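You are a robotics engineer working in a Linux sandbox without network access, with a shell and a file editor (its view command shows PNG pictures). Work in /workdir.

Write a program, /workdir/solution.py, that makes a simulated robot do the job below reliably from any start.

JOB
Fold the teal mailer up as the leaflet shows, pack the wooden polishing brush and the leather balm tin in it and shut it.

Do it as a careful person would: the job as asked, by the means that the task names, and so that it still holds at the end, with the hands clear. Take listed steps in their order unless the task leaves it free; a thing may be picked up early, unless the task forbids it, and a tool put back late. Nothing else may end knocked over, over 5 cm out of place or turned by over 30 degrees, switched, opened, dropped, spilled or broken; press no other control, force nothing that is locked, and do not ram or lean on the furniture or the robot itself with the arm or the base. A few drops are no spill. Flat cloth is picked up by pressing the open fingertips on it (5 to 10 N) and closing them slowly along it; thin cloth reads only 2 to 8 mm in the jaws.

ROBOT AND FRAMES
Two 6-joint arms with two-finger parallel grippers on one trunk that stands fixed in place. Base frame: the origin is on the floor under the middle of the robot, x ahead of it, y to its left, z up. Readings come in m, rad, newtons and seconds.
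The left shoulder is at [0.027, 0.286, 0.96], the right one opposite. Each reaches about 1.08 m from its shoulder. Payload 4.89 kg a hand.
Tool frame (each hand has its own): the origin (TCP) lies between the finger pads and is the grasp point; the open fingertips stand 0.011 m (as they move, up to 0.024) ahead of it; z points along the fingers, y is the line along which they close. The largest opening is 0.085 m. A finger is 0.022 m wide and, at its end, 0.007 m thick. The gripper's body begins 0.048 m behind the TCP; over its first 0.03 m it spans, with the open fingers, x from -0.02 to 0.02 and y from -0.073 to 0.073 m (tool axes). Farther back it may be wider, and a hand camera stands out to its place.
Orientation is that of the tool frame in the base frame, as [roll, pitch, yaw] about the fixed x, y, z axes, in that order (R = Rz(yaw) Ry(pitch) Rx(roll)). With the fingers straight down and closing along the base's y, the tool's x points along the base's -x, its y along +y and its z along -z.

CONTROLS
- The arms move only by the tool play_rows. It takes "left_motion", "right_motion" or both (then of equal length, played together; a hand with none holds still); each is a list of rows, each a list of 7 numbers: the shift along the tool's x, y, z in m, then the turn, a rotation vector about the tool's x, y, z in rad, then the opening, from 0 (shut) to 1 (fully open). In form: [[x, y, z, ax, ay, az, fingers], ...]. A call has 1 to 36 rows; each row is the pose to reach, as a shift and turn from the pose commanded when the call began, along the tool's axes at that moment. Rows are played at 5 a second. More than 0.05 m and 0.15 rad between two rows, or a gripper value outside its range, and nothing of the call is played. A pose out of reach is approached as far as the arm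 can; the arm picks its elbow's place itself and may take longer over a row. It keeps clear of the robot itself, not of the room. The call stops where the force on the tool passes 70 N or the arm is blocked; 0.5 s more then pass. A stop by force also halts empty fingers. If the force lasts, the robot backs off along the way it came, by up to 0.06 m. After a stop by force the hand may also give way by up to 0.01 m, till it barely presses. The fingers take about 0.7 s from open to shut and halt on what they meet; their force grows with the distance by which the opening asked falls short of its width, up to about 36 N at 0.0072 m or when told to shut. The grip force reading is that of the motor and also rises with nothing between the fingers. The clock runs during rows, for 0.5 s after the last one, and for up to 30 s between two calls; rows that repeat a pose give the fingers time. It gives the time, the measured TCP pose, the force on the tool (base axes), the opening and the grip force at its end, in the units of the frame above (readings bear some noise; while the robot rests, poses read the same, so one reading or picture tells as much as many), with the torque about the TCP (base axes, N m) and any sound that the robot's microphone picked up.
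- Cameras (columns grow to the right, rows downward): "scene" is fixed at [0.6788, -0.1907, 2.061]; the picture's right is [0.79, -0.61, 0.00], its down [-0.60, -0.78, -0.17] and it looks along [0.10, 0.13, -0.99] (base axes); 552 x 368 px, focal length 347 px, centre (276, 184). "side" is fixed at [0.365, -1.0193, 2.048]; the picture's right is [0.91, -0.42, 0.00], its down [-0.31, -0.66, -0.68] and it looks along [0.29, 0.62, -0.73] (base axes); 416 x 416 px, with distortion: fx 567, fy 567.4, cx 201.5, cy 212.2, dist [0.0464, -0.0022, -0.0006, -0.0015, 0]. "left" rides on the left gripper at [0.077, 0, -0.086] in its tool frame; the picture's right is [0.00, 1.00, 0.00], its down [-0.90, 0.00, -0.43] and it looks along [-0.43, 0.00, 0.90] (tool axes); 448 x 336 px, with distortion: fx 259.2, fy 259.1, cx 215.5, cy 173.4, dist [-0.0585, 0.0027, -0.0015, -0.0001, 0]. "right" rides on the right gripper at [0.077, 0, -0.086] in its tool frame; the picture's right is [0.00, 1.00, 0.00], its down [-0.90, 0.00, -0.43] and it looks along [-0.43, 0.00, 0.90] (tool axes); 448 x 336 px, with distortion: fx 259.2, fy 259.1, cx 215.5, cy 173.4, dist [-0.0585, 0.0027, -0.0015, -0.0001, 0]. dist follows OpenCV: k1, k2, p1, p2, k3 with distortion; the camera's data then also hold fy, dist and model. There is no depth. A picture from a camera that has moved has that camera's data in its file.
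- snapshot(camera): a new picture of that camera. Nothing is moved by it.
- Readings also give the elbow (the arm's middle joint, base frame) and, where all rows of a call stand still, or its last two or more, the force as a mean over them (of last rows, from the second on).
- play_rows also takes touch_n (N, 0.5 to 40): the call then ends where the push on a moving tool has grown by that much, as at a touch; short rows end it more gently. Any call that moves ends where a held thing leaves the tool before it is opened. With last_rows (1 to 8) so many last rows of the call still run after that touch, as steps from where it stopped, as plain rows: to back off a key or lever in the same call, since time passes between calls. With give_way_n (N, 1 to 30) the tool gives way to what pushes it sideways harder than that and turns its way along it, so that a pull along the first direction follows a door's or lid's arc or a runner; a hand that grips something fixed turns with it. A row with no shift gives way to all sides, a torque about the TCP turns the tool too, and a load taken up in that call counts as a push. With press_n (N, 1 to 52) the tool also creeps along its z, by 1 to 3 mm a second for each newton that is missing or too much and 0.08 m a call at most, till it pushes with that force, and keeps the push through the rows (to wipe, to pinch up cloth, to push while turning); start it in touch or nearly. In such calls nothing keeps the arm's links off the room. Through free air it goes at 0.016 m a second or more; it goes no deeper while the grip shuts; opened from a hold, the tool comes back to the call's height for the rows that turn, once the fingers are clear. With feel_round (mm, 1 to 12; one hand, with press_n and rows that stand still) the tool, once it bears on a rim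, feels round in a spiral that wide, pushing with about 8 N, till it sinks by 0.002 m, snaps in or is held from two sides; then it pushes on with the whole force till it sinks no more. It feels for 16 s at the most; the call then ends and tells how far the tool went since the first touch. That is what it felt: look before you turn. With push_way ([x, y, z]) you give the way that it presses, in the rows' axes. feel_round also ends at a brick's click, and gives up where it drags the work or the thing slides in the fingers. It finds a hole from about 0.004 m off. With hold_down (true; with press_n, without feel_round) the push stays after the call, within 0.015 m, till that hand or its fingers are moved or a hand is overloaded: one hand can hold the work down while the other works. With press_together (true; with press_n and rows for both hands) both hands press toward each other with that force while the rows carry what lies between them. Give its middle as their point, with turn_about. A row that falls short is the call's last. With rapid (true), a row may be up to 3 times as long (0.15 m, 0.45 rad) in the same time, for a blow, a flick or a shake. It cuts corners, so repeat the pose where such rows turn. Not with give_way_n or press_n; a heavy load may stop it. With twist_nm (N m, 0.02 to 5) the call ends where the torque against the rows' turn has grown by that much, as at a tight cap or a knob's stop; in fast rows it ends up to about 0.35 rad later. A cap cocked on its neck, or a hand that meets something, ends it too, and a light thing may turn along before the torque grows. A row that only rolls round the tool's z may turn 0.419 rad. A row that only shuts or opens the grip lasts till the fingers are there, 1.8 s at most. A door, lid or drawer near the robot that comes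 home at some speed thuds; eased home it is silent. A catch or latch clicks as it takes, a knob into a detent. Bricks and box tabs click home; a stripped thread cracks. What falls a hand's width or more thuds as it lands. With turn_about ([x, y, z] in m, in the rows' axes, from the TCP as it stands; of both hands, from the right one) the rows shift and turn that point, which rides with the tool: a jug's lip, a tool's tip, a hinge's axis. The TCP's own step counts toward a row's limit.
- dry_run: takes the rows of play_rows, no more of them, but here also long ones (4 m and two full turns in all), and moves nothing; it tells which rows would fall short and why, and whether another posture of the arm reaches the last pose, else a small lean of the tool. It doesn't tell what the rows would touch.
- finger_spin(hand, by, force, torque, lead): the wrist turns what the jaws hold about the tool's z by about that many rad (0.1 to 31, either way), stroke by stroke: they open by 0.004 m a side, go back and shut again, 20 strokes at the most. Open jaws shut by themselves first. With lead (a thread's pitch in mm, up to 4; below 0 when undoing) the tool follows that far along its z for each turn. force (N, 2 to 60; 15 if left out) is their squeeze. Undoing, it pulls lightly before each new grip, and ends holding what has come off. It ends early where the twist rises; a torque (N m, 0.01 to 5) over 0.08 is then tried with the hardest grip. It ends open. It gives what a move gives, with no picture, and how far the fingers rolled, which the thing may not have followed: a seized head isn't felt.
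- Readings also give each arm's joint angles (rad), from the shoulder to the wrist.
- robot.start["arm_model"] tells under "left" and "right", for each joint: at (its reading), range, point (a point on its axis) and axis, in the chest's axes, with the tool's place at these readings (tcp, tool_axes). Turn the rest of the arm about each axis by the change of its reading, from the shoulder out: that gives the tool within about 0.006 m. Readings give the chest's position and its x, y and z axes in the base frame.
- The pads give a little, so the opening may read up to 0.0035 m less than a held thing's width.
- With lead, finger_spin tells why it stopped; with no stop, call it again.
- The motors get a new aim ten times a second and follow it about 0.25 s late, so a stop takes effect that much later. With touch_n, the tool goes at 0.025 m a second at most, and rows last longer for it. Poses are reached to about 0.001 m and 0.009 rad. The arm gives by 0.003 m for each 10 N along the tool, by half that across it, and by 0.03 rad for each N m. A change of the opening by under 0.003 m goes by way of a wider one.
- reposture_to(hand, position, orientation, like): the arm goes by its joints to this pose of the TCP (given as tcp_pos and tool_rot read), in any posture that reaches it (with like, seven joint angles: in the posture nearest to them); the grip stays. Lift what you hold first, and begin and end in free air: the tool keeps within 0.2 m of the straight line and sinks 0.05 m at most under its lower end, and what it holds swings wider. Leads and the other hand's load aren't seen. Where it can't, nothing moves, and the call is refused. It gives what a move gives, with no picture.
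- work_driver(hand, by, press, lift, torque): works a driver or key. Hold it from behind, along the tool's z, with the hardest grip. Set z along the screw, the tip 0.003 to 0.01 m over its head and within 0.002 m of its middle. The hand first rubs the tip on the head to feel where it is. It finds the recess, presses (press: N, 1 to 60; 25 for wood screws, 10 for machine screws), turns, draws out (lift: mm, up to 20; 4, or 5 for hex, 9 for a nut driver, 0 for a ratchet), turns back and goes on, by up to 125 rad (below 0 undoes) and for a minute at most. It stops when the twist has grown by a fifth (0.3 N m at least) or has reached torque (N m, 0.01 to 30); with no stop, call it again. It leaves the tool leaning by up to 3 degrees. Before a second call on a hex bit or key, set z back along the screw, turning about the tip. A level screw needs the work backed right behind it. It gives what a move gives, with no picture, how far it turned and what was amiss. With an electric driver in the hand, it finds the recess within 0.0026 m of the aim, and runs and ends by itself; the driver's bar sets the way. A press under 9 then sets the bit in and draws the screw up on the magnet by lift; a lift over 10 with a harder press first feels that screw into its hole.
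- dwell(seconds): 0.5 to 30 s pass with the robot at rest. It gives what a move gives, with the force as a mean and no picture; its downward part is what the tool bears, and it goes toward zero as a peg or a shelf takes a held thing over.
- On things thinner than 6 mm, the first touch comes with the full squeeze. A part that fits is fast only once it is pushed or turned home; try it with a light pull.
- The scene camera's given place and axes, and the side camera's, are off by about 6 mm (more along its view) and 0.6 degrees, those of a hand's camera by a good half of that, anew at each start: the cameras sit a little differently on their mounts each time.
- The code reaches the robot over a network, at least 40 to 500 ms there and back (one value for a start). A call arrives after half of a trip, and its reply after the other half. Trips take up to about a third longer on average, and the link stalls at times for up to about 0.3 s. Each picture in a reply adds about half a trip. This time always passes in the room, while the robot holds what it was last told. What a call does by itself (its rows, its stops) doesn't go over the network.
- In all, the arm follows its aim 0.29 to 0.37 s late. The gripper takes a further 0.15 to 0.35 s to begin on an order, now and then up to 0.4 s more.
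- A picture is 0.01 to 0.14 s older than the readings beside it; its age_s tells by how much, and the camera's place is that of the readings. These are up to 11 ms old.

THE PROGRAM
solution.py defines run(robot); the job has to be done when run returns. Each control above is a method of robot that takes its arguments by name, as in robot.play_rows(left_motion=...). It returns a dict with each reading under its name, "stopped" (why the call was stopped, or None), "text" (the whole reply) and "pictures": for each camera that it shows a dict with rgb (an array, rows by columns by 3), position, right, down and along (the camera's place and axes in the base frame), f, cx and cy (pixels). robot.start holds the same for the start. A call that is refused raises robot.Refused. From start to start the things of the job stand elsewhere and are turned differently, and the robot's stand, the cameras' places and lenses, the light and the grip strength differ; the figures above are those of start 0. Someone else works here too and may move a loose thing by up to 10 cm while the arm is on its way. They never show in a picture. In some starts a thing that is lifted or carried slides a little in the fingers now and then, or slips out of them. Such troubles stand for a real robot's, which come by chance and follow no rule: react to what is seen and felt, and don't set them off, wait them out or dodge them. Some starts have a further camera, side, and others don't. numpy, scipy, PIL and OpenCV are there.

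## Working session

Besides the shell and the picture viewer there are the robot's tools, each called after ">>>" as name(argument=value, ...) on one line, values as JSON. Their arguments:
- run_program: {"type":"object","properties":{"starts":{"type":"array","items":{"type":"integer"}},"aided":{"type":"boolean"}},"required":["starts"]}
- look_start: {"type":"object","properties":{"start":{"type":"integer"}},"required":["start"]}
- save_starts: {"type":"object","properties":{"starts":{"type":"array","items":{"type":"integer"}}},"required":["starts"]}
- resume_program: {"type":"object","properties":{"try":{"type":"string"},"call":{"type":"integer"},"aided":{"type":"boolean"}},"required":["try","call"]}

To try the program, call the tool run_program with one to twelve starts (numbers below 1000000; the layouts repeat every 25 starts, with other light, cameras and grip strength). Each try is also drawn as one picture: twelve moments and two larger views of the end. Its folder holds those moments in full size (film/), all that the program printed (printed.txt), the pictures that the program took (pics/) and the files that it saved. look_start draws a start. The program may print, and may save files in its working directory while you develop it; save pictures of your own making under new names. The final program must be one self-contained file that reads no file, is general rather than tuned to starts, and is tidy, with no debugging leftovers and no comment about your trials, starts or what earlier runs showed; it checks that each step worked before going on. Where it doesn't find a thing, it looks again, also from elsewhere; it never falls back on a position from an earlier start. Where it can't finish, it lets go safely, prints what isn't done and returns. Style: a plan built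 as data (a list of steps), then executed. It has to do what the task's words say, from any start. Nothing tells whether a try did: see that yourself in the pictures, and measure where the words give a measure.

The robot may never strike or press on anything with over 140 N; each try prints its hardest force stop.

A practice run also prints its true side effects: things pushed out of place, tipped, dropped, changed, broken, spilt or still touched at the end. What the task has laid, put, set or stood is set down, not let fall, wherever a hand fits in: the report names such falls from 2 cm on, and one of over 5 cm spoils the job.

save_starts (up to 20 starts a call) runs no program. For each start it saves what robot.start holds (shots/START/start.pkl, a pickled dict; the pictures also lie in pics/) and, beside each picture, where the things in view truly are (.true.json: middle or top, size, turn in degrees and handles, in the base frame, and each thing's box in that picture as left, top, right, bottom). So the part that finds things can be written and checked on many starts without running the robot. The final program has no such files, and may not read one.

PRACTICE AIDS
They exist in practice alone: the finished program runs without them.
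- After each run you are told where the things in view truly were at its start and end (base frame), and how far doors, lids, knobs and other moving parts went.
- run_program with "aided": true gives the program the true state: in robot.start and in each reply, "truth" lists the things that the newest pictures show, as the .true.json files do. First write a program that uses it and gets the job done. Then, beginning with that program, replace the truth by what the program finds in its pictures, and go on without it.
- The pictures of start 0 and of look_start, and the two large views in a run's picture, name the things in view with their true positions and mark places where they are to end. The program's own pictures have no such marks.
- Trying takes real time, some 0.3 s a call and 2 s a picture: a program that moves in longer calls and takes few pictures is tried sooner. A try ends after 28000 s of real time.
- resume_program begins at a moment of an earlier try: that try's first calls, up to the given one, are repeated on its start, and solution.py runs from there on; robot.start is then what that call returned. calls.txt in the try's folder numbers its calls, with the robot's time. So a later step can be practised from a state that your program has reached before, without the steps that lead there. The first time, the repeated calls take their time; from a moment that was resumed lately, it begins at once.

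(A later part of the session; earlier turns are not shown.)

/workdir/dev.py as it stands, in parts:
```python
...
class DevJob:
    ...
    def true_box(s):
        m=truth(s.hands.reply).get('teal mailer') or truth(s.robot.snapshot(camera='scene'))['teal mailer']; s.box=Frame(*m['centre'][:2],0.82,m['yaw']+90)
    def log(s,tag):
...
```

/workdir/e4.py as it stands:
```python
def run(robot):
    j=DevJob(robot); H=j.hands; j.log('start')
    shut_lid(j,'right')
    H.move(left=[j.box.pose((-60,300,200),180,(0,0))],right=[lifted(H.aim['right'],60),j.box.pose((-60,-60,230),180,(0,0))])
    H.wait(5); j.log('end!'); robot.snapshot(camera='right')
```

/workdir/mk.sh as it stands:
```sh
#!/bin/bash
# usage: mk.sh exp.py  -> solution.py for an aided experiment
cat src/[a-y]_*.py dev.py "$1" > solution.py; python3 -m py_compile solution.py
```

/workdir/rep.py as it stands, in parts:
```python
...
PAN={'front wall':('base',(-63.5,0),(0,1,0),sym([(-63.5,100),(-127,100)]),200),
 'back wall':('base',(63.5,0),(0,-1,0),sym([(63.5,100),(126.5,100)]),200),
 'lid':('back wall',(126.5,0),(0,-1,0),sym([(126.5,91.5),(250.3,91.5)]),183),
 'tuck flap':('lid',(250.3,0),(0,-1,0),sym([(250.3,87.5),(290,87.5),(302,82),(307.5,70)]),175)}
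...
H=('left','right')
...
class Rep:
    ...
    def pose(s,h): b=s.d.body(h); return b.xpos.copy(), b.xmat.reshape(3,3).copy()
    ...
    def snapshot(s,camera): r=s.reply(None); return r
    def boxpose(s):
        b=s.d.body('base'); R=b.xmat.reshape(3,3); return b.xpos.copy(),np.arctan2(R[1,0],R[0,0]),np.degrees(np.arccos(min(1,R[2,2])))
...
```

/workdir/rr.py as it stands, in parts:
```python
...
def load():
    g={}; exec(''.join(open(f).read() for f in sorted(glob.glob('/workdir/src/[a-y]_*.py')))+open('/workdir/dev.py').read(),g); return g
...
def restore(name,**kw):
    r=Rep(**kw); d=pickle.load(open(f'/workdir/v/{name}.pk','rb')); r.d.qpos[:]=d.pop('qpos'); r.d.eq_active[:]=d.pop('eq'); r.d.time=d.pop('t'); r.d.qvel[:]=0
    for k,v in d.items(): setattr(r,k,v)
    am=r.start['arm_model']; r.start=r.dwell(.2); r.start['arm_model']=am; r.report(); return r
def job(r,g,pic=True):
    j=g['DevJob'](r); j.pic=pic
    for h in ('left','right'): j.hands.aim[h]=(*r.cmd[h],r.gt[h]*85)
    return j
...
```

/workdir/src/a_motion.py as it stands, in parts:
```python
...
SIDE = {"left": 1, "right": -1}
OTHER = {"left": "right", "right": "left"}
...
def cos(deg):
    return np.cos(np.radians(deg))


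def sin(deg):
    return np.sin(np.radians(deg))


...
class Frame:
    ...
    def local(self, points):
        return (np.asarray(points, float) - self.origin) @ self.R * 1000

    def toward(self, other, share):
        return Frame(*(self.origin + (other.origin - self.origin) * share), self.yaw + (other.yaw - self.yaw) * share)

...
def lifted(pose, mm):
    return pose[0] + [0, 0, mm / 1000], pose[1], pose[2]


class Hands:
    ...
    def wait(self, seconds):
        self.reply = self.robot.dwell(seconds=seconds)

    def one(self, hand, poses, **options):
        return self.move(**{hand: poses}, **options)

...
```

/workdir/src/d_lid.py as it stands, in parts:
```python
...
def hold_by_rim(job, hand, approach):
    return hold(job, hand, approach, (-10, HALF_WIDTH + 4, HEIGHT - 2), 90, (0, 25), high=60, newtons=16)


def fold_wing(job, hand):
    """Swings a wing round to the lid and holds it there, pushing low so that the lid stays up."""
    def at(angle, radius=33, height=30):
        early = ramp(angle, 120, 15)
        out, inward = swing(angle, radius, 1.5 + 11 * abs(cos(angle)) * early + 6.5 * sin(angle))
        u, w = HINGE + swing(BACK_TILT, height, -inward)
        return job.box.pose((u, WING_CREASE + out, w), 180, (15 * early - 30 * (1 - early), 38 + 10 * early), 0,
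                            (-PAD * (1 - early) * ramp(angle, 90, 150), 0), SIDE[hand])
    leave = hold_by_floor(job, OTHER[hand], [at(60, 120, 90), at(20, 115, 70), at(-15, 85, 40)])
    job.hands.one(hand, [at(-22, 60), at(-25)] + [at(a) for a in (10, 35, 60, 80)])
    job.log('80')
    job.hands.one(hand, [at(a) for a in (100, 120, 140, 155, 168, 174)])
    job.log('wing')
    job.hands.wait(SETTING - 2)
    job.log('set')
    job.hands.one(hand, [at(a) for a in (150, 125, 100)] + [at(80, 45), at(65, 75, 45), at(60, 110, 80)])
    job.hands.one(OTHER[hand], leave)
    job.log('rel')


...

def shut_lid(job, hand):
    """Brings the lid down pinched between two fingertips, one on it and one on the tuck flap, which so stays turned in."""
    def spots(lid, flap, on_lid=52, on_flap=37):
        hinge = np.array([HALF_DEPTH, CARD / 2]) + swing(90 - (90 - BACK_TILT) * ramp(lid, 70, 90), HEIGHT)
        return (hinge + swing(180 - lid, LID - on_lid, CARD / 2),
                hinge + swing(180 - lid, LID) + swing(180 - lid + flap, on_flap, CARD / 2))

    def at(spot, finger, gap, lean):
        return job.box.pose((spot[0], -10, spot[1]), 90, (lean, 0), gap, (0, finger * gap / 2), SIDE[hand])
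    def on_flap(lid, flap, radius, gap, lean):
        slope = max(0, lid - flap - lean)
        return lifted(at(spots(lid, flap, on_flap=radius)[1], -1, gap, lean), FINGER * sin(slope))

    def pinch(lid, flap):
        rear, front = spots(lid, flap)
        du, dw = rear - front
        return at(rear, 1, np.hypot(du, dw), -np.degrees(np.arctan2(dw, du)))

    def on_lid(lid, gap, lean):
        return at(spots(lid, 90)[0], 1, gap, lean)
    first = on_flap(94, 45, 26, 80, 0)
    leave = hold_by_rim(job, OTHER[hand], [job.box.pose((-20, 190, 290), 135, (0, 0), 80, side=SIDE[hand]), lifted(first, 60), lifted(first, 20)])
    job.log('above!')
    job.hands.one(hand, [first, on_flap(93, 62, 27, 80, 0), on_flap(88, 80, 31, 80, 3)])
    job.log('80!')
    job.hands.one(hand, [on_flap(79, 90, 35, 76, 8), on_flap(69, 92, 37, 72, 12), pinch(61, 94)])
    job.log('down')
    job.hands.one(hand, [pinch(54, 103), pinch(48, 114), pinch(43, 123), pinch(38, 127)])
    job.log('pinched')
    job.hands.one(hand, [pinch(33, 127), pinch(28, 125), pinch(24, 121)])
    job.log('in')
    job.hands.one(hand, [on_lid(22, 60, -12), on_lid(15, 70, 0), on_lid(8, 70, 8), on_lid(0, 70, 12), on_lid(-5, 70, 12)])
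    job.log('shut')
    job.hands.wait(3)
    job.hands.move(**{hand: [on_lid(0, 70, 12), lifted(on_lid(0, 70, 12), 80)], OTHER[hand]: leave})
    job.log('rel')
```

>>> resume_program(try="026_start0", call=110, aided=true)

```text
start 0: the program ran to its end; ended at 367 s after 18 calls; force stops 0; side effects: none; picture: runs/027_start0/film.png
truly, at the start (base frame, m): teal mailer middle [0.723, -0.018, 0.821], turned -75.0 degrees; wooden polishing brush middle [0.771, -0.364, 0.834], turned -119.0 degrees; teal mailer inside top [0.726, -0.017, 0.823], turned -75.0 degrees; leather balm tin middle [0.752, 0.274, 0.832], turned -93.0 degrees; teal mailer left front ear middle [0.599, 0.083, 0.821], turned to -0.0 degrees (shut 90.0, open 0.0); teal mailer left inner wall middle [0.671, 0.179, 0.821], turned to 0.0 degrees (shut 90.0, open 0.0); teal mailer left wall top middle [0.68, 0.146, 0.821], turned to 0.0 degrees (shut 90.0, open 0.0); teal mailer left outer wall middle [0.688, 0.113, 0.821], turned to 0.0 degrees (shut 90.0, open 0.0); teal mailer front wall middle [0.63, -0.042, 0.821], turned to 0.0 degrees (shut 90.0, open 0.0); teal mailer left back ear middle [0.781, 0.13, 0.821], turned to 0.0 degrees (shut 90.0, open 0.0); teal mailer back wall middle [0.815, 0.006, 0.821], turned to -0.0 degrees (shut 90.0, open 0.0); yellow polishing cloth middle [0.741, -0.625, 0.842]; teal mailer left lid wing middle [0.878, 0.142, 0.821], turned to 0.0 degrees (shut 90.0, open 0.0)
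truly, at the end (base frame, m): teal mailer middle [0.675, -0.047, 0.821], turned -88.0 degrees; wooden polishing brush middle [0.676, -0.024, 0.837], turned -36.0 degrees; teal mailer tuck flap middle [0.61, -0.05, 0.953], turned to 48.3 degrees (shut 90.0, open 0.0); teal mailer lid middle [0.687, -0.047, 0.922], turned to 52.2 degrees (shut 90.0, open 0.0); teal mailer right lid wing middle [0.676, -0.135, 0.904], turned to 101.7 degrees (shut 90.0, open 0.0); teal mailer right wall top middle [0.679, -0.148, 0.884], turned to 92.0 degrees (shut 90.0, open 0.0); teal mailer front wall middle [0.61, -0.05, 0.853], turned to 87.8 degrees (shut 90.0, open 0.0); teal mailer left lid wing middle [0.669, 0.04, 0.904], turned to 101.5 degrees (shut 90.0, open 0.0); teal mailer right inner wall middle [0.678, -0.144, 0.853], turned to 87.4 degrees (shut 90.0, open 0.0); teal mailer right outer wall middle [0.679, -0.151, 0.853], turned to 89.6 degrees (shut 90.0, open 0.0); teal mailer right back ear middle [0.713, -0.146, 0.851], turned to 89.6 degrees (shut 90.0, open 0.0); teal mailer left wall top middle [0.671, 0.053, 0.884], turned to 91.8 degrees (shut 90.0, open 0.0); teal mailer back wall middle [0.738, -0.045, 0.853], turned to 91.2 degrees (shut 90.0, open 0.0); teal mailer left outer wall middle [0.671, 0.056, 0.853], turned to 89.6 degrees (shut 90.0, open 0.0); teal mailer left back ear middle [0.706, 0.054, 0.851], turned to 89.6 degrees (shut 90.0, open 0.0); brush drawer middle [0.76, 0.345, 0.686], slid to 0.0 (shut 0.0, open 0.36)
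truly, parts that move: teal mailer left front ear turns from 90 (shut) to 0 (open) degrees: -0 at the start, -0 to 89.6 on the way, 89.5 at the end; teal mailer left inner wall turns from 90 (shut) to 0 (open) degrees: 0 at the start, 0 to 87.6 on the way, 87.6 at the end; teal mailer left wall top turns from 90 (shut) to 0 (open) degrees: 0 at the start, 0 to 91.8 on the way, 91.8 at the end; teal mailer left outer wall turns from 90 (shut) to 0 (open) degrees: 0 at the start, 0 to 89.6 on the way, 89.6 at the end; teal mailer front wall turns from 90 (shut) to 0 (open) degrees: 0 at the start, 0 to 87.8 on the way, 87.8 at the end; teal mailer left back ear turns from 90 (shut) to 0 (open) degrees: 0 at the start, 0 to 89.6 on the way, 89.6 at the end; teal mailer back wall turns from 90 (shut) to 0 (open) degrees: -0 at the start, -0 to 91.2 on the way, 91.2 at the end; teal mailer left lid wing turns from 90 (shut) to 0 (open) degrees: 0 at the start, 0 to 101.6 on the way, 101.5 at the end
start t=328 ([0, 0, 1], 0, 0) lfe=90 rfe=90 lbe=90 rbe=90 lo=90 ro=90 lt=92 rt=92 li=88 ri=87 lw=102 rw=102 L [0, 0, 0] R [0, 0, -1] w 62 39 
above! t=334 ([0, 0, 1], 0, 0) F=88 B=85 T=45 lfe=90 lbe=90 lo=90 lt=92 rt=92 li=88 ri=87 lw=102 rw=102 L [0, 0, 13] R [0, 0, 0] l[1, 1, 7] w 0 80 
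80! t=337 ([0, 0, 1], 0, 0) F=88 B=85 Lid=11 T=68 lfe=90 lbe=90 lo=90 lt=92 rt=92 li=88 lw=102 rw=102 L [0, -2, 11] R [0, 2, 4] l[1, 1, 6] w 0 80 
down t=341 ([0, 0, 1], 0, 0) F=88 B=88 Lid=38 T=79 lfe=90 lbe=90 lo=90 lt=92 rt=92 li=88 lw=102 rw=102 L [0, -1, 12] R [-2, -1, 3] l[1, 2, 6] w 0 64 
pinched t=343 ([3, 0, 1], 1, 0) F=88 B=87 Lid=60 T=115 lfe=90 lbe=90 lo=90 lt=92 rt=92 li=88 lw=102 rw=102 L [2, 0, 12] R [-4, -1, 4] l[1, 2, 6] r[-2, 0, 1] w 0 45 
in t=346 ([3, 0, 1], 1, 0) F=88 B=86 Lid=72 T=106 lfe=90 lbe=90 lo=90 lt=92 rt=92 li=88 lw=102 rw=102 L [2, 1, 13] R [-4, -1, 2] l[1, 2, 6] r[-2, 0, 2] w 0 48 
shut t=349 ([3, 0, 1], 1, 0) F=88 B=91 Lid=85 T=45 lfe=90 lbe=90 lo=90 lt=92 rt=92 li=88 lw=102 rw=102 L [2, 0, 12] R [6, 3, 9] l[1, 2, 6] r[2, 0, 6] w 0 72 
rel t=355 ([2, 0, 1], 1, 0) F=88 B=91 Lid=52 T=48 lfe=90 lbe=90 lo=90 lt=92 rt=92 li=88 lw=102 rw=102 L [0, 0, -1] R [1, 1, 0] w 0 70 
end! t=364 ([2, 0, 1], 1, 0) F=88 B=91 Lid=52 T=48 lfe=90 rfe=90 rbe=90 ro=90 lt=92 rt=92 ri=87 lw=102 rw=102 L [0, 0, 0] R [0, 0, 0] w 0 0
```

```bash
cd /workdir && python3 - <<'E'
s=open('src/d_lid.py').read()
s=s.replace("job.log('above!')","job.log('above')").replace("job.log('80!')","job.log('80')")
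s=s.replace('''    job.hands.one(hand, [on_lid(22, 60, -12), on_lid(15, 70, 0), on_lid(8, 70, 8), on_lid(0, 70, 12), on_lid(-5, 70, 12)])
''','''    job.robot.snapshot(camera='left'); job.robot.snapshot(camera='right')
    for p in [on_lid(22, 60, -12), on_lid(15, 70, 0), on_lid(8, 70, 8), on_lid(0, 70, 12), on_lid(-5, 70, 12)]:
        job.hands.one(hand, [p]); job.log('step'); job.robot.snapshot(camera='left')
''')
open('src/d_lid.py','w').write(s)
E
./mk.sh e4.py
```

```text
(no output)
```

>>> resume_program(try="026_start0", call=110, aided=true)

```text
start 0: the program ran to its end; ended at 374 s after 25 calls; force stops 0; side effects: none; picture: runs/028_start0/film.png
truly, at the start (base frame, m): teal mailer middle [0.723, -0.018, 0.821], turned -75.0 degrees; wooden polishing brush middle [0.771, -0.364, 0.834], turned -119.0 degrees; teal mailer inside top [0.726, -0.017, 0.823], turned -75.0 degrees; leather balm tin middle [0.752, 0.274, 0.832], turned -93.0 degrees; teal mailer left front ear middle [0.599, 0.083, 0.821], turned to -0.0 degrees (shut 90.0, open 0.0); teal mailer left inner wall middle [0.671, 0.179, 0.821], turned to 0.0 degrees (shut 90.0, open 0.0); teal mailer left wall top middle [0.68, 0.146, 0.821], turned to 0.0 degrees (shut 90.0, open 0.0); teal mailer left outer wall middle [0.688, 0.113, 0.821], turned to 0.0 degrees (shut 90.0, open 0.0); teal mailer front wall middle [0.63, -0.042, 0.821], turned to 0.0 degrees (shut 90.0, open 0.0); teal mailer left back ear middle [0.781, 0.13, 0.821], turned to 0.0 degrees (shut 90.0, open 0.0); teal mailer back wall middle [0.815, 0.006, 0.821], turned to -0.0 degrees (shut 90.0, open 0.0); yellow polishing cloth middle [0.741, -0.625, 0.842]; teal mailer left lid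 wing middle [0.878, 0.142, 0.821], turned to 0.0 degrees (shut 90.0, open 0.0)
truly, at the end (base frame, m): teal mailer middle [0.678, -0.047, 0.821], turned -87.0 degrees; teal mailer right wall top middle [0.683, -0.147, 0.884], turned to 92.1 degrees (shut 90.0, open 0.0); teal mailer lid middle [0.681, -0.047, 0.882], turned to 93.4 degrees (shut 90.0, open 0.0); teal mailer right front ear middle [0.645, -0.149, 0.854], turned to 89.5 degrees (shut 90.0, open 0.0); teal mailer right lid wing middle [0.685, -0.134, 0.859], turned to 101.7 degrees (shut 90.0, open 0.0); teal mailer front wall middle [0.611, -0.05, 0.853], turned to 85.0 degrees (shut 90.0, open 0.0); teal mailer tuck flap middle [0.618, -0.05, 0.852], turned to 85.8 degrees (shut 90.0, open 0.0); teal mailer right inner wall middle [0.683, -0.143, 0.853], turned to 87.2 degrees (shut 90.0, open 0.0); teal mailer right outer wall middle [0.684, -0.15, 0.853], turned to 89.5 degrees (shut 90.0, open 0.0); teal mailer left wall top middle [0.672, 0.053, 0.884], turned to 91.6 degrees (shut 90.0, open 0.0); teal mailer back wall middle [0.742, -0.043, 0.853], turned to 88.7 degrees (shut 90.0, open 0.0); teal mailer left lid wing middle [0.676, 0.041, 0.859], turned to 101.5 degrees (shut 90.0, open 0.0); teal mailer left front ear middle [0.634, 0.051, 0.854], turned to 89.5 degrees (shut 90.0, open 0.0); teal mailer left inner wall middle [0.672, 0.05, 0.853], turned to 87.8 degrees (shut 90.0, open 0.0); teal mailer left outer wall middle [0.672, 0.057, 0.853], turned to 89.5 degrees (shut 90.0, open 0.0); brush drawer middle [0.76, 0.345, 0.686], slid to 0.0 (shut 0.0, open 0.36)
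truly, parts that move: teal mailer left front ear turns from 90 (shut) to 0 (open) degrees: -0 at the start, -0 to 89.9 on the way, 89.5 at the end; teal mailer left inner wall turns from 90 (shut) to 0 (open) degrees: 0 at the start, 0 to 87.8 on the way, 87.8 at the end; teal mailer left wall top turns from 90 (shut) to 0 (open) degrees: 0 at the start, 0 to 91.8 on the way, 91.6 at the end; teal mailer left outer wall turns from 90 (shut) to 0 (open) degrees: 0 at the start, 0 to 90.3 on the way, 89.5 at the end; teal mailer front wall turns from 90 (shut) to 0 (open) degrees: 0 at the start, 0 to 87.8 on the way, 85 at the end; teal mailer left back ear turns from 90 (shut) to 0 (open) degrees: 0 at the start, 0 to 0 on the way, 0 at the end; teal mailer back wall turns from 90 (shut) to 0 (open) degrees: -0 at the start, -0 to 88.7 on the way, 88.7 at the end; teal mailer left lid wing turns from 90 (shut) to 0 (open) degrees: 0 at the start, 0 to 101.6 on the way, 101.5 at the end
start t=328 ([0, 0, 1], 0, 0) F=88 T=45 rfe=90 rbe=90 ro=90 lt=92 rt=92 li=88 ri=87 lw=102 rw=102 L [0, 0, 0] R [0, 0, -1] w 62 39 
above t=334 ([0, 0, 1], 0, 0) F=88 B=85 T=45 rfe=90 ro=90 lt=92 rt=92 li=88 ri=87 lw=102 rw=102 L [0, 0, 13] R [0, 0, 0] l[1, 1, 7] w 0 80 
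80 t=336 ([0, 0, 1], 0, 0) F=88 B=85 Lid=11 T=68 rbe=90 ro=90 lt=92 rt=92 li=88 ri=87 lw=102 rw=102 L [0, -1, 11] R [0, 2, 4] l[1, 2, 6] r[1, 0, 2] w 0 80 
down t=338 ([0, 0, 1], 0, 0) F=88 B=89 Lid=37 T=79 rbe=90 ro=90 lt=92 rt=92 li=88 ri=87 lw=102 rw=102 L [0, -1, 12] R [-2, -1, 4] l[1, 2, 6] w 0 65 
pinched t=340 ([5, 1, 1], 2, 0) F=88 B=88 Lid=58 T=115 rfe=90 ro=90 lt=92 rt=92 li=88 ri=87 lw=102 rw=102 L [0, 1, 11] R [-5, -1, 4] l[1, 1, 6] r[-2, 0, 1] w 0 45 
in t=342 ([5, 1, 1], 2, 0) F=88 B=88 Lid=69 T=106 rfe=90 ro=90 lt=92 rt=92 li=88 ri=87 lw=102 rw=102 L [1, 1, 11] R [-3, -2, 2] l[1, 1, 6] w 0 49 
step t=345 ([5, 0, 1], 2, 0) F=87 B=88 Lid=69 T=97 lfe=90 lo=90 ro=90 lt=92 rt=92 li=88 ri=87 lw=102 rw=102 L [0, 2, 12] R [3, 1, 4] l[1, 1, 6] r[0, 0, 3] w 0 61 
step t=348 ([5, 0, 1], 2, 0) F=85 B=89 Lid=75 T=96 lfe=90 lo=90 ro=90 lt=92 rt=92 li=88 ri=87 lw=102 rw=102 L [0, 2, 11] R [1, 0, 4] l[1, 1, 6] r[0, 0, 2] w 0 70 
step t=350 ([5, 0, 1], 2, 0) F=85 B=89 Lid=83 T=93 lfe=90 lo=90 ro=90 lt=92 rt=92 li=88 ri=87 lw=102 rw=102 L [-1, 1, 12] R [0, 0, 5] l[1, 1, 6] w 0 70 
step t=352 ([5, 0, 1], 2, 0) F=85 B=89 Lid=90 T=89 lfe=90 lo=90 ro=90 lt=92 rt=92 li=88 ri=87 lw=102 rw=102 L [-1, 2, 12] R [-1, 0, 3] l[1, 1, 6] r[0, 0, 2] w 0 70 
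step t=355 ([5, 0, 1], 2, 0) F=85 B=89 Lid=94 T=86 lfe=90 lo=90 ro=90 lt=92 rt=92 li=88 ri=87 lw=102 rw=102 L [0, 2, 12] R [0, 0, 4] l[1, 1, 6] r[1, 0, 3] w 0 70 
shut t=355 ([5, 0, 1], 2, 0) F=85 B=89 Lid=94 T=86 lfe=90 lo=90 ro=90 lt=92 rt=92 li=88 ri=87 lw=102 rw=102 L [0, 2, 12] R [0, 0, 4] l[1, 1, 6] r[1, 0, 3] w 0 70 
rel t=361 ([5, 0, 1], 2, 0) F=85 B=89 Lid=93 T=86 lfe=90 lo=90 ro=90 lt=92 rt=92 li=88 ri=87 lw=102 rw=102 L [0, 0, 1] R [-1, -1, 0] w 0 70 
end! t=371 ([5, 0, 1], 2, 0) F=85 B=89 Lid=93 T=86 lfe=90 lo=90 ro=90 lt=92 rt=92 li=88 ri=87 lw=102 rw=102 L [0, 0, 0] R [0, 0, 0] l[0, 2, 1] w 0 0
```

```bash
cd /workdir && python3 - <<'E'
s=open('src/d_lid.py').read()
s=s.replace('''    def pinch(lid, flap):
        rear, front = spots(lid, flap)
''','''    def pinch(lid, flap, radius=37):
        rear, front = spots(lid, flap, on_flap=radius)
''')
s=s.replace('''    job.hands.one(hand, [pinch(33, 127), pinch(28, 125), pinch(24, 121)])
    job.log('in')
    job.robot.snapshot(camera='left'); job.robot.snapshot(camera='right')
    for p in [on_lid(22, 60, -12), on_lid(15, 70, 0), on_lid(8, 70, 8), on_lid(0, 70, 12), on_lid(-5, 70, 12)]:
        job.hands.one(hand, [p]); job.log('step'); job.robot.snapshot(camera='left')
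''','''    job.hands.one(hand, [pinch(33, 130), pinch(28, 129, 35), pinch(23, 125, 31)])
    job.log('in')
    job.hands.one(hand, [pinch(18, 118, 26), pinch(13, 108, 20)])
    job.log('deep')
    job.hands.one(hand, [on_lid(10, 62, 0), on_lid(5, 70, 8), on_lid(0, 70, 12), on_lid(-5, 70, 12)])
''').replace("pinch(43, 123), pinch(38, 127)","pinch(43, 124), pinch(38, 129)")
open('src/d_lid.py','w').write(s)
E
cat > t11.py <<'E'
from rr import *
import sys,itertools
from multiprocessing import Pool
def one(a):
    mu,du,dw,lid,T=a
    g=load(); r=restore('P',muf=mu,mut=.35); j=job(r,g,False); H=j.hands
    def setq(n,a):
        i=r.names.index(n); r.d.qpos[r.qa[i]]=np.radians(a); r.set[i]=np.radians(a)
    setq('lid',lid); setq('tuck flap',T); r.mx[r.names.index('lid')]=0
    H.wait(.5); j.true_box(); b0=j.box; j.box=g['Frame'](*(j.box.origin+[du/1000,0,dw/1000]),j.box.yaw); out=[]
    def log(tag):
        q={n:np.degrees(r.d.qpos[a]) for n,a in zip(r.names,r.qa)}; B=q['back wall']; L=B+q['lid']; F=L+q['tuck flap']
        tip=np.array([63.5,1.5])+g['swing'](B,63)+g['swing'](L,123.8)+g['swing'](F,57.2)
        if tag in('pinched','in','deep','rel'): out.append(f"{tag} lid{180-L:.0f} T{q['tuck flap']:.0f} tip{tip.round().astype(int).tolist()}")
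        if tag=='rel': out.append(str(b0.local(r.boxpose()[0]).round()))
    j.log=log; g['shut_lid'](j,'right'); return f'{a} '+' | '.join(out)
if __name__=='__main__':
    A=[(.7,0,0,0,45),(1.1,0,0,0,45),(.5,0,0,0,45),(.8,-4,0,0,45),(.8,4,0,0,45),(.8,-3,3,0,40),(.8,3,-3,0,50),(.8,-3,-3,0,40),(.8,3,3,0,50),(.8,-6,0,0,45)]
    for l in Pool(2).map(one,A): print(l)
E
time python3 t11.py
```

```text
(0.7, 0, 0, 0, 45) pinched lid34 T112 tip[-45, 77] | in lid22 T103 tip[-54, 54] | deep lid13 T90 tip[-64, 36] | rel lid-2 T87 tip[-61, 4] | [ 4. -3.  1.]
(1.1, 0, 0, 0, 45) pinched lid36 T117 tip[-40, 81] | in lid23 T110 tip[-48, 56] | deep lid13 T90 tip[-64, 37] | rel lid5 T90 tip[-62, 18] | [ 1. -2.  1.]
(0.5, 0, 0, 0, 45) pinched lid20 T48 tip[-97, 78] | in lid9 T46 tip[-103, 48] | deep lid7 T49 tip[-103, 41] | rel lid35 T45 tip[-95, 126] | [17. -2.  1.]
(0.8, -4, 0, 0, 45) pinched lid35 T113 tip[-46, 79] | in lid22 T106 tip[-54, 54] | deep lid13 T92 tip[-64, 36] | rel lid-2 T88 tip[-61, 3] | [ 1. -2.  1.]
(0.8, 4, 0, 0, 45) pinched lid34 T118 tip[-39, 76] | in lid23 T110 tip[-48, 55] | deep lid13 T90 tip[-64, 37] | rel lid4 T91 tip[-62, 17] | [ 5. -3.  1.]
(0.8, -3, 3, 0, 40) pinched lid36 T108 tip[-48, 83] | in lid24 T101 tip[-57, 58] | deep lid15 T90 tip[-65, 40] | rel lid-2 T85 tip[-61, 4] | [ 2. -4.  1.]
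(0.8, 3, -3, 0, 50) pinched lid33 T118 tip[-39, 74] | in lid21 T110 tip[-47, 51] | deep lid11 T89 tip[-64, 32] | rel lid4 T91 tip[-62, 16] | [ 5. -3.  1.]
(0.8, -3, -3, 0, 40) pinched lid31 T108 tip[-49, 73] | in lid19 T98 tip[-58, 49] | deep lid10 T90 tip[-64, 31] | rel lid-2 T86 tip[-61, 3] | [ 4. -3.  1.]
(0.8, 3, 3, 0, 50) pinched lid38 T116 tip[-39, 84] | in lid25 T110 tip[-47, 60] | deep lid16 T90 tip[-65, 43] | rel lid3 T90 tip[-62, 13] | [ 3. -3.  1.]
(0.8, -6, 0, 0, 45) pinched lid35 T115 tip[-47, 80] | in lid22 T108 tip[-55, 55] | deep lid13 T95 tip[-64, 36] | rel lid-2 T89 tip[-61, 4] | [ 1. -2.  1.]
real	1m5.400s
user	1m50.083s
sys	0m0.294s
```

```bash
cd /workdir && python3 - <<'E'
s=open('src/d_lid.py').read()
a=s.index("    first = on_flap(94"); b=s.index("    job.log('down')\n    job.hands.one(hand, [pinch(54")
s=s[:a]+'''    first = on_flap(95, 45, 36, 80, 0)
    leave = hold_by_rim(job, OTHER[hand], [job.box.pose((-20, 190, 290), 135, (0, 0), 80, side=SIDE[hand]), lifted(first, 60), lifted(first, 20)])
    job.log('above')
    job.hands.one(hand, [first, on_flap(88, 53, 38, 80, 0), on_flap(80, 63, 39, 80, 3), on_flap(73, 75, 40, 78, 7), on_flap(66, 88, 40, 74, 11),
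                         pinch(60, 97, 40)])
'''+s[b:]
s=s.replace("[pinch(54, 103), pinch(48, 114), pinch(43, 124), pinch(38, 129)]","[pinch(54, 106, 40), pinch(48, 115, 39), pinch(43, 123, 38), pinch(38, 127)]").replace("pinch(33, 130), pinch(28, 129, 35), pinch(23, 125, 31)","pinch(33, 128), pinch(28, 127, 35), pinch(23, 123, 31)")
open('src/d_lid.py','w').write(s)
E
sed -i 's/A=\[.*/A=[(.7,0,0,0,45),(1.1,0,0,0,45),(.5,0,0,0,45),(.35,0,0,0,45),(.6,-5,0,0,45),(.6,5,0,0,45),(.6,-3,3,0,40),(.6,3,-3,0,50),(.6,3,3,4,40),(.6,-3,-3,-3,40)]/' t11.py; sed -i "s/if tag in('pinched'/if tag in('down','pinched'/" t11.py; python3 t11.py
```

```text
(0.7, 0, 0, 0, 45) down lid62 T95 tip[-44, 142] | pinched lid40 T124 tip[-38, 87] | in lid25 T119 tip[-45, 60] | deep lid15 T103 tip[-59, 39] | rel lid8 T95 tip[-63, 25] | [ 0. -2.  1.]
(1.1, 0, 0, 0, 45) down lid62 T95 tip[-43, 143] | pinched lid40 T124 tip[-38, 88] | in lid26 T120 tip[-45, 61] | deep lid16 T104 tip[-58, 40] | rel lid8 T95 tip[-63, 25] | [ 1. -2.  1.]
(0.5, 0, 0, 0, 45) down lid59 T93 tip[-49, 138] | pinched lid39 T122 tip[-39, 85] | in lid24 T117 tip[-46, 58] | deep lid14 T98 tip[-61, 38] | rel lid6 T94 tip[-62, 20] | [ 1. -2.  1.]
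(0.35, 0, 0, 0, 45) down lid61 T95 tip[-45, 140] | pinched lid40 T124 tip[-39, 87] | in lid25 T120 tip[-45, 59] | deep lid15 T103 tip[-58, 38] | rel lid8 T95 tip[-63, 25] | [ 1. -4.  1.]
(0.6, -5, 0, 0, 45) down lid58 T88 tip[-52, 142] | pinched lid37 T118 tip[-45, 83] | in lid23 T112 tip[-53, 56] | deep lid14 T97 tip[-64, 37] | rel lid1 T91 tip[-61, 10] | [ 0. -2.  1.]
(0.6, 5, 0, 0, 45) down lid62 T100 tip[-41, 139] | pinched lid42 T129 tip[-33, 91] | in lid27 T125 tip[-39, 64] | deep lid16 T112 tip[-49, 42] | rel lid14 T97 tip[-64, 38] | [ 1. -2.  1.]
(0.6, -3, 3, 0, 40) down lid61 T88 tip[-49, 146] | pinched lid40 T118 tip[-44, 88] | in lid26 T112 tip[-52, 61] | deep lid16 T96 tip[-65, 42] | rel lid2 T91 tip[-62, 11] | [ 0. -3.  1.]
(0.6, 3, -3, 0, 50) down lid60 T101 tip[-42, 135] | pinched lid39 T129 tip[-34, 86] | in lid24 T125 tip[-40, 59] | deep lid14 T112 tip[-50, 37] | rel lid14 T97 tip[-64, 38] | [ 1. -2.  1.]
(0.6, 3, 3, 4, 40) down lid60 T93 tip[-47, 141] | pinched lid40 T119 tip[-38, 88] | in lid26 T114 tip[-46, 61] | deep lid16 T94 tip[-62, 43] | rel lid4 T92 tip[-62, 16] | [ 1. -3.  1.]
(0.6, -3, -3, -3, 40) down lid59 T93 tip[-49, 138] | pinched lid37 T123 tip[-41, 81] | in lid22 T118 tip[-47, 54] | deep lid12 T98 tip[-62, 33] | rel lid7 T95 tip[-63, 22] | [ 0. -2.  1.]
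```

```bash
cd /workdir && ./mk.sh e4.py
```

```text
(no output)
```

>>> resume_program(try="026_start0", call=110, aided=true)

```text
start 0: the program ran to its end; ended at 366 s after 15 calls; force stops 0; side effects: none; picture: runs/029_start0/film.png
truly, at the start (base frame, m): teal mailer middle [0.723, -0.018, 0.821], turned -75.0 degrees; wooden polishing brush middle [0.771, -0.364, 0.834], turned -119.0 degrees; teal mailer inside top [0.726, -0.017, 0.823], turned -75.0 degrees; leather balm tin middle [0.752, 0.274, 0.832], turned -93.0 degrees; teal mailer left front ear middle [0.599, 0.083, 0.821], turned to -0.0 degrees (shut 90.0, open 0.0); teal mailer left inner wall middle [0.671, 0.179, 0.821], turned to 0.0 degrees (shut 90.0, open 0.0); teal mailer left wall top middle [0.68, 0.146, 0.821], turned to 0.0 degrees (shut 90.0, open 0.0); teal mailer left outer wall middle [0.688, 0.113, 0.821], turned to 0.0 degrees (shut 90.0, open 0.0); teal mailer front wall middle [0.63, -0.042, 0.821], turned to 0.0 degrees (shut 90.0, open 0.0); teal mailer left back ear middle [0.781, 0.13, 0.821], turned to 0.0 degrees (shut 90.0, open 0.0); teal mailer back wall middle [0.815, 0.006, 0.821], turned to -0.0 degrees (shut 90.0, open 0.0); yellow polishing cloth middle [0.741, -0.625, 0.842]; teal mailer left lid wing middle [0.878, 0.142, 0.821], turned to 0.0 degrees (shut 90.0, open 0.0)
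truly, at the end (base frame, m): teal mailer middle [0.673, -0.047, 0.821], turned -89.0 degrees; wooden polishing brush middle [0.675, -0.024, 0.837], turned -37.0 degrees; teal mailer inside top [0.677, -0.047, 0.823], turned -89.0 degrees; leather balm tin middle [0.698, -0.084, 0.835], turned -128.0 degrees; teal mailer right wall top middle [0.675, -0.148, 0.884], turned to 91.5 degrees (shut 90.0, open 0.0); teal mailer lid middle [0.674, -0.047, 0.882], turned to 90.9 degrees (shut 90.0, open 0.0); teal mailer right lid wing middle [0.675, -0.135, 0.859], turned to 101.7 degrees (shut 90.0, open 0.0); teal mailer right front ear middle [0.639, -0.148, 0.853], turned to 89.5 degrees (shut 90.0, open 0.0); teal mailer front wall middle [0.608, -0.049, 0.853], turned to 87.7 degrees (shut 90.0, open 0.0); teal mailer tuck flap middle [0.612, -0.048, 0.852], turned to 88.7 degrees (shut 90.0, open 0.0); teal mailer right inner wall middle [0.675, -0.144, 0.853], turned to 87.8 degrees (shut 90.0, open 0.0); teal mailer right outer wall middle [0.675, -0.151, 0.853], turned to 89.6 degrees (shut 90.0, open 0.0); teal mailer right back ear middle [0.71, -0.147, 0.851], turned to 89.6 degrees (shut 90.0, open 0.0); teal mailer left wall top middle [0.672, 0.053, 0.884], turned to 91.8 degrees (shut 90.0, open 0.0); teal mailer back wall middle [0.737, -0.046, 0.853], turned to 91.2 degrees (shut 90.0, open 0.0); teal mailer left inner wall middle [0.672, 0.049, 0.853], turned to 87.6 degrees (shut 90.0, open 0.0)
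truly, parts that move: teal mailer left front ear turns from 90 (shut) to 0 (open) degrees: -0 at the start, -0 to -0 on the way, -0 at the end; teal mailer left inner wall turns from 90 (shut) to 0 (open) degrees: 0 at the start, 0 to 87.6 on the way, 87.6 at the end; teal mailer left wall top turns from 90 (shut) to 0 (open) degrees: 0 at the start, 0 to 91.8 on the way, 91.8 at the end; teal mailer left outer wall turns from 90 (shut) to 0 (open) degrees: 0 at the start, 0 to 0 on the way, 0 at the end; teal mailer front wall turns from 90 (shut) to 0 (open) degrees: 0 at the start, 0 to 87.8 on the way, 87.7 at the end; teal mailer left back ear turns from 90 (shut) to 0 (open) degrees: 0 at the start, 0 to 0 on the way, 0 at the end; teal mailer back wall turns from 90 (shut) to 0 (open) degrees: -0 at the start, -0 to 91.2 on the way, 91.2 at the end; teal mailer left lid wing turns from 90 (shut) to 0 (open) degrees: 0 at the start, 0 to 101.6 on the way, 101.5 at the end
start t=328 ([0, 0, 1], 0, 0) F=88 T=45 rfe=90 rbe=90 ro=90 lt=92 rt=92 li=88 ri=87 lw=102 rw=102 L [0, 0, 0] R [0, 0, -1] w 62 39 
above t=336 ([0, 0, 1], 0, 0) F=88 B=85 T=45 rfe=90 ro=90 lt=92 rt=92 li=88 ri=87 lw=102 rw=102 L [-3, 1, 15] R [0, 0, 0] l[2, 2, 8] w 0 80 
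down t=338 ([0, 0, 1], 0, 0) F=88 B=91 Lid=28 T=92 rbe=90 ro=90 lt=92 rt=92 li=88 ri=87 lw=102 rw=102 L [-2, 1, 15] R [-2, 2, 4] l[2, 2, 8] r[-2, 1, 2] w 0 64 
pinched t=340 ([0, 0, 1], 0, 0) F=88 B=89 Lid=52 T=115 rfe=90 ro=90 lt=92 rt=92 li=88 ri=88 lw=102 rw=102 L [0, -1, 14] R [-4, 4, 4] l[2, 2, 8] r[-2, 1, 2] w 0 48 
in t=343 ([1, 0, 1], 0, 0) F=88 B=88 Lid=66 T=113 rfe=90 ro=90 lt=92 rt=92 li=88 ri=88 lw=102 rw=102 L [0, 0, 14] R [-2, -1, 4] l[2, 2, 8] r[-2, 0, 3] w 0 48 
deep t=345 ([1, 0, 1], 0, 0) F=88 B=90 Lid=73 T=102 rfe=90 ro=90 lt=92 rt=92 li=88 ri=88 lw=102 rw=102 L [1, 0, 14] R [1, -2, 3] l[2, 2, 8] r[-1, 0, 3] w 0 54 
shut t=347 ([0, 0, 1], 0, 0) F=88 B=91 Lid=91 T=89 rfe=90 ro=90 lt=92 rt=92 li=88 ri=88 lw=102 rw=102 L [0, -1, 15] R [0, 2, 5] l[2, 3, 8] r[0, -1, 4] w 0 71 
rel t=353 ([0, 0, 1], 0, 0) F=88 B=91 Lid=91 T=89 rfe=90 ro=90 lt=92 rt=92 li=88 ri=88 lw=102 rw=102 L [0, 0, 0] R [0, 1, 0] r[-2, -1, 0] w 0 70 
end! t=363 ([0, 0, 1], 0, 0) F=88 B=91 Lid=91 T=89 rfe=90 rbe=90 ro=90 lt=92 rt=92 li=88 ri=88 lw=102 rw=102 L [0, 0, 0] R [0, 0, 0] w 0 0
```

```bash
cd /workdir && cat > t12.py <<'E'
import json,glob,pickle,numpy as np,cv2
from rr import load
from rep import PAN,sym
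g=load(); F=g['Frame']
polys=[np.array(p[3],np.float32) for p in PAN.values()]+[np.array([(-63.5,-103),(63.5,-103),(63.5,103),(-63.5,103)],np.float32)]
def clear(f,pts): 
    return min(-cv2.pointPolygonTest(P,tuple(map(float,f.local([*p,.82])[:2])),True)-r for P in polys for p,r in pts)
for n in range(25):
    T={}
    for f in glob.glob(f'shots/{n}/pics/*.true.json'):
        d=json.load(open(f)); d=d['things'] if isinstance(d,dict) and 'things' in d else d
        T.update({t['name']:t for t in d})
    s=pickle.load(open(f'shots/{n}/start.pkl','rb'))
    m=T['teal mailer']; b=F(*m['centre'][:2],.82,m['yaw']+90); goal=F(.658,-.035,.82,0)
    br=T['wooden polishing brush']; a=np.radians(br['yaw']+90); B=[(np.array(br['centre'][:2])+k*.04*np.array([np.cos(a),np.sin(a)]),20) for k in (-1,0,1)]; tin=[(T['leather balm tin']['centre'][:2],27)]
    c=[(clear(b.toward(goal,k),B),clear(b.toward(goal,k),tin)) for k in np.linspace(0,1,20)]
    sc=s['pictures']['scene']
    print(n,np.round(m['centre'][:2],3),round(m['yaw']+90),'brush',np.round(br['centre'][:2],2),round(br['yaw']+90),'tin',np.round(tin[0][0],2),'clear',np.min(c,0).round(),'L',np.round(s['left_tcp_pos'],2),'R',np.round(s['right_tcp_pos'],2),'cam',np.round(sc['position'],2),round(sc['f']),round(s['pictures']['left']['f']))
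E
python3 t12.py; python3 -c "
import pickle; s=pickle.load(open('/workdir/shots/3/start.pkl','rb')); print(s.keys()); print({k:(v if k!='rgb' else v.shape) for k,v in s['pictures']['left'].items()}); print(s['text'][:900])"
```

```text
0 [ 0.723 -0.018] 15 brush [ 0.77 -0.36] -29 tin [0.75 0.27] clear [59. 34.] L [0.54 0.16 1.1 ] R [ 0.38 -0.63  1.07] cam [ 0.68 -0.19  2.06] 347 259
1 [ 0.76 -0.09] -13 brush [ 0.84 -0.35] -16 tin [0.8  0.32] clear [ 23. 118.] L [0.54 0.16 1.11] R [ 0.64 -0.4   1.13] cam [ 0.77 -0.07  1.91] 330 259
2 [ 0.729 -0.076] 23 brush [ 0.84 -0.34] 21 tin [0.78 0.26] clear [36. 68.] L [0.54 0.15 1.09] R [ 0.51 -0.23  1.14] cam [ 0.75 -0.02  1.88] 290 259
3 [ 0.746 -0.016] -28 brush [ 0.74 -0.36] 16 tin [0.77 0.29] clear [72. 44.] L [0.64 0.31 1.05] R [ 0.55 -0.27  1.1 ] cam [ 0.77 -0.04  1.93] 349 259
4 [0.751 0.   ] -19 brush [ 0.77 -0.36] -21 tin [0.8  0.31] clear [56. 51.] L [0.62 0.24 1.13] R [ 0.64 -0.23  1.09] cam [0.69 0.04 1.91] 373 259
5 [0.735 0.01 ] 36 brush [ 0.82 -0.36] -27 tin [0.8  0.32] clear [79. 42.] L [0.53 0.17 1.11] R [ 0.39 -0.62  1.06] cam [0.6  0.01 2.05] 394 259
6 [0.759 0.015] 1 brush [ 0.85 -0.35] 24 tin [0.78 0.31] clear [106.  33.] L [0.57 0.25 1.12] R [ 0.56 -0.26  1.1 ] cam [0.67 0.2  1.87] 414 259
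7 [ 0.747 -0.087] 1 brush [ 0.77 -0.38] 28 tin [0.79 0.31] clear [ 25. 111.] L [0.52 0.2  1.1 ] R [ 0.53 -0.34  1.13] cam [ 0.75 -0.06  1.92] 325 259
8 [0.751 0.015] -36 brush [ 0.84 -0.38] 21 tin [0.77 0.27] clear [118.   9.] L [0.5  0.26 1.1 ] R [ 0.51 -0.23  1.14] cam [0.69 0.04 1.9 ] 391 259
9 [ 0.73  -0.089] 1 brush [ 0.78 -0.37] 12 tin [0.76 0.32] clear [32. 97.] L [0.57 0.22 1.1 ] R [ 0.5  -0.25  1.08] cam [0.75 0.18 1.9 ] 300 259
10 [ 0.715 -0.022] -13 brush [ 0.75 -0.35] -15 tin [0.78 0.3 ] clear [53. 69.] L [0.58 0.29 1.1 ] R [ 0.6  -0.22  1.06] cam [ 0.77 -0.16  1.91] 363 259
11 [ 0.743 -0.029] -15 brush [ 0.76 -0.39] 9 tin [0.76 0.26] clear [104.  25.] L [0.52 0.21 1.14] R [ 0.59 -0.32  1.08] cam [ 0.71 -0.19  1.9 ] 310 259
12 [ 0.763 -0.035] 32 brush [ 0.75 -0.34] -8 tin [0.8  0.27] clear [38. 67.] L [0.63 0.18 1.09] R [ 0.52 -0.22  1.1 ] cam [ 0.62 -0.05  1.89] 379 259
13 [ 0.714 -0.06 ] -8 brush [ 0.76 -0.38] -19 tin [0.77 0.29] clear [45. 78.] L [0.59 0.21 1.05] R [ 0.61 -0.32  1.11] cam [0.65 0.04 1.89] 379 259
14 [ 0.735 -0.012] 28 brush [ 0.83 -0.39] -36 tin [0.77 0.3 ] clear [98. 80.] L [0.56 0.25 1.12] R [ 0.6  -0.32  1.08] cam [0.72 0.08 1.9 ] 406 259
15 [ 0.743 -0.028] 15 brush [ 0.85 -0.34] 0 tin [0.79 0.31] clear [64. 82.] L [0.54 0.15 1.14] R [ 0.49 -0.27  1.12] cam [0.6  0.19 1.84] 294 259
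16 [0.755 0.004] -33 brush [ 0.74 -0.34] -14 tin [0.78 0.28] clear [46. 23.] L [0.59 0.23 1.07] R [ 0.51 -0.22  1.16] cam [ 0.71 -0.11  1.91] 254 259
17 [ 0.736 -0.068] -18 brush [ 0.84 -0.39] 14 tin [0.76 0.29] clear [85. 71.] L [0.6  0.19 1.11] R [ 0.61 -0.29  1.15] cam [0.56 0.12 1.86] 428 259
18 [ 0.763 -0.023] -25 brush [ 0.78 -0.37] 30 tin [0.78 0.28] clear [103.  37.] L [0.51 0.23 1.12] R [ 0.39 -0.63  1.07] cam [ 0.63 -0.02  2.04] 446 259
19 [ 0.736 -0.041] -34 brush [ 0.82 -0.36] -5 tin [0.75 0.26] clear [53. 37.] L [0.53 0.19 1.13] R [ 0.51 -0.24  1.15] cam [0.72 0.15 1.88] 402 259
20 [ 0.708 -0.025] -6 brush [ 0.81 -0.35] 24 tin [0.76 0.29] clear [87. 59.] L [0.57 0.25 1.09] R [ 0.4  -0.63  1.1 ] cam [ 0.7  -0.24  2.07] 244 259
21 [ 0.736 -0.09 ] 10 brush [ 0.77 -0.37] 13 tin [0.78 0.27] clear [30. 69.] L [0.63 0.19 1.06] R [ 0.52 -0.35  1.11] cam [0.76 0.19 1.87] 342 259
22 [ 0.758 -0.075] -23 brush [ 0.84 -0.38] 3 tin [0.78 0.27] clear [68. 67.] L [0.56 0.23 1.14] R [ 0.64 -0.36  1.12] cam [ 0.71 -0.24  1.87] 410 259
23 [ 0.689 -0.041] 2 brush [ 0.83 -0.38] -7 tin [0.76 0.3 ] clear [88. 78.] L [0.57 0.17 1.05] R [ 0.5  -0.25  1.11] cam [0.63 0.06 1.88] 250 259
24 [0.751 0.011] 25 brush [ 0.83 -0.37] 36 tin [0.78 0.27] clear [109.  40.] L [0.51 0.24 1.15] R [ 0.53 -0.19  1.16] cam [ 0.67 -0.15  1.9 ] 305 259
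dict_keys(['stopped', 'text', 't', 'left_tcp_pos', 'left_tool_rot', 'left_contact_force', 'left_wrist_torque', 'left_width', 'left_grasp_force', 'left_joint angles', 'left_elbow', 'right_tcp_pos', 'right_tool_rot', 'right_contact_force', 'right_wrist_torque', 'right_width', 'right_grasp_force', 'right_joint angles', 'right_elbow', 'chest position', 'chest axes', 'pictures', 'arm_model'])
{'position': array([0.565 , 0.3057, 1.1404]), 'right': array([-0.0018,  1.    , -0.0011]), 'down': array([0.9019, 0.002 , 0.4319]), 'along': array([ 4.319e-01, -2.000e-04, -9.019e-01]), 'f': 259.2, 'cx': 215.5, 'cy': 173.4, 'fy': 259.1, 'dist': array([-0.0585,  0.0027, -0.0015, -0.0001,  0.    ]), 'model': 'radial', 'age_s': 0.042, 'rgb': (336, 448, 3)}
t: 0.0
left_tcp_pos: [0.642, 0.3061, 1.0538]
left_tool_rot: [-3.142, 0.0, -3.141]
left_contact_force: [-0.4, 0.2, -0.5]
left_wrist_torque: [-0.02, -0.01, 0.02]
left_width: 0.0853
left_grasp_force: 0.1
left_joint angles: [-0.035, 0.222, 0.0, 1.552, 1.773, 1.571, -0.035]
left_elbow: [0.1541, 0.4184, 1.3755]
right_tcp_pos: [0.5476, -0.2725, 1.097]
right_tool_rot: [-3.141, 0.0, -3.142]
right_contact_force: [0.3, -0.9, 0.4]
right_wrist_torque: [0.06, -0.01, 0.02]
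right_width: 0.0852
right_grasp_force: 0.0
right_joint angles: [0.028, 0.005, 0.0, 1.682, 1.688, 1.571, 0.028]
right_elbow: [0.063, -0.4124, 1.3855]
chest position: [0.0001, -0.0, 0.9601]
chest axes: [[1.0, 0.0, 0.0], [0.0, 1.0, 0.0], [0.0, 0.0, 1.0]]
```

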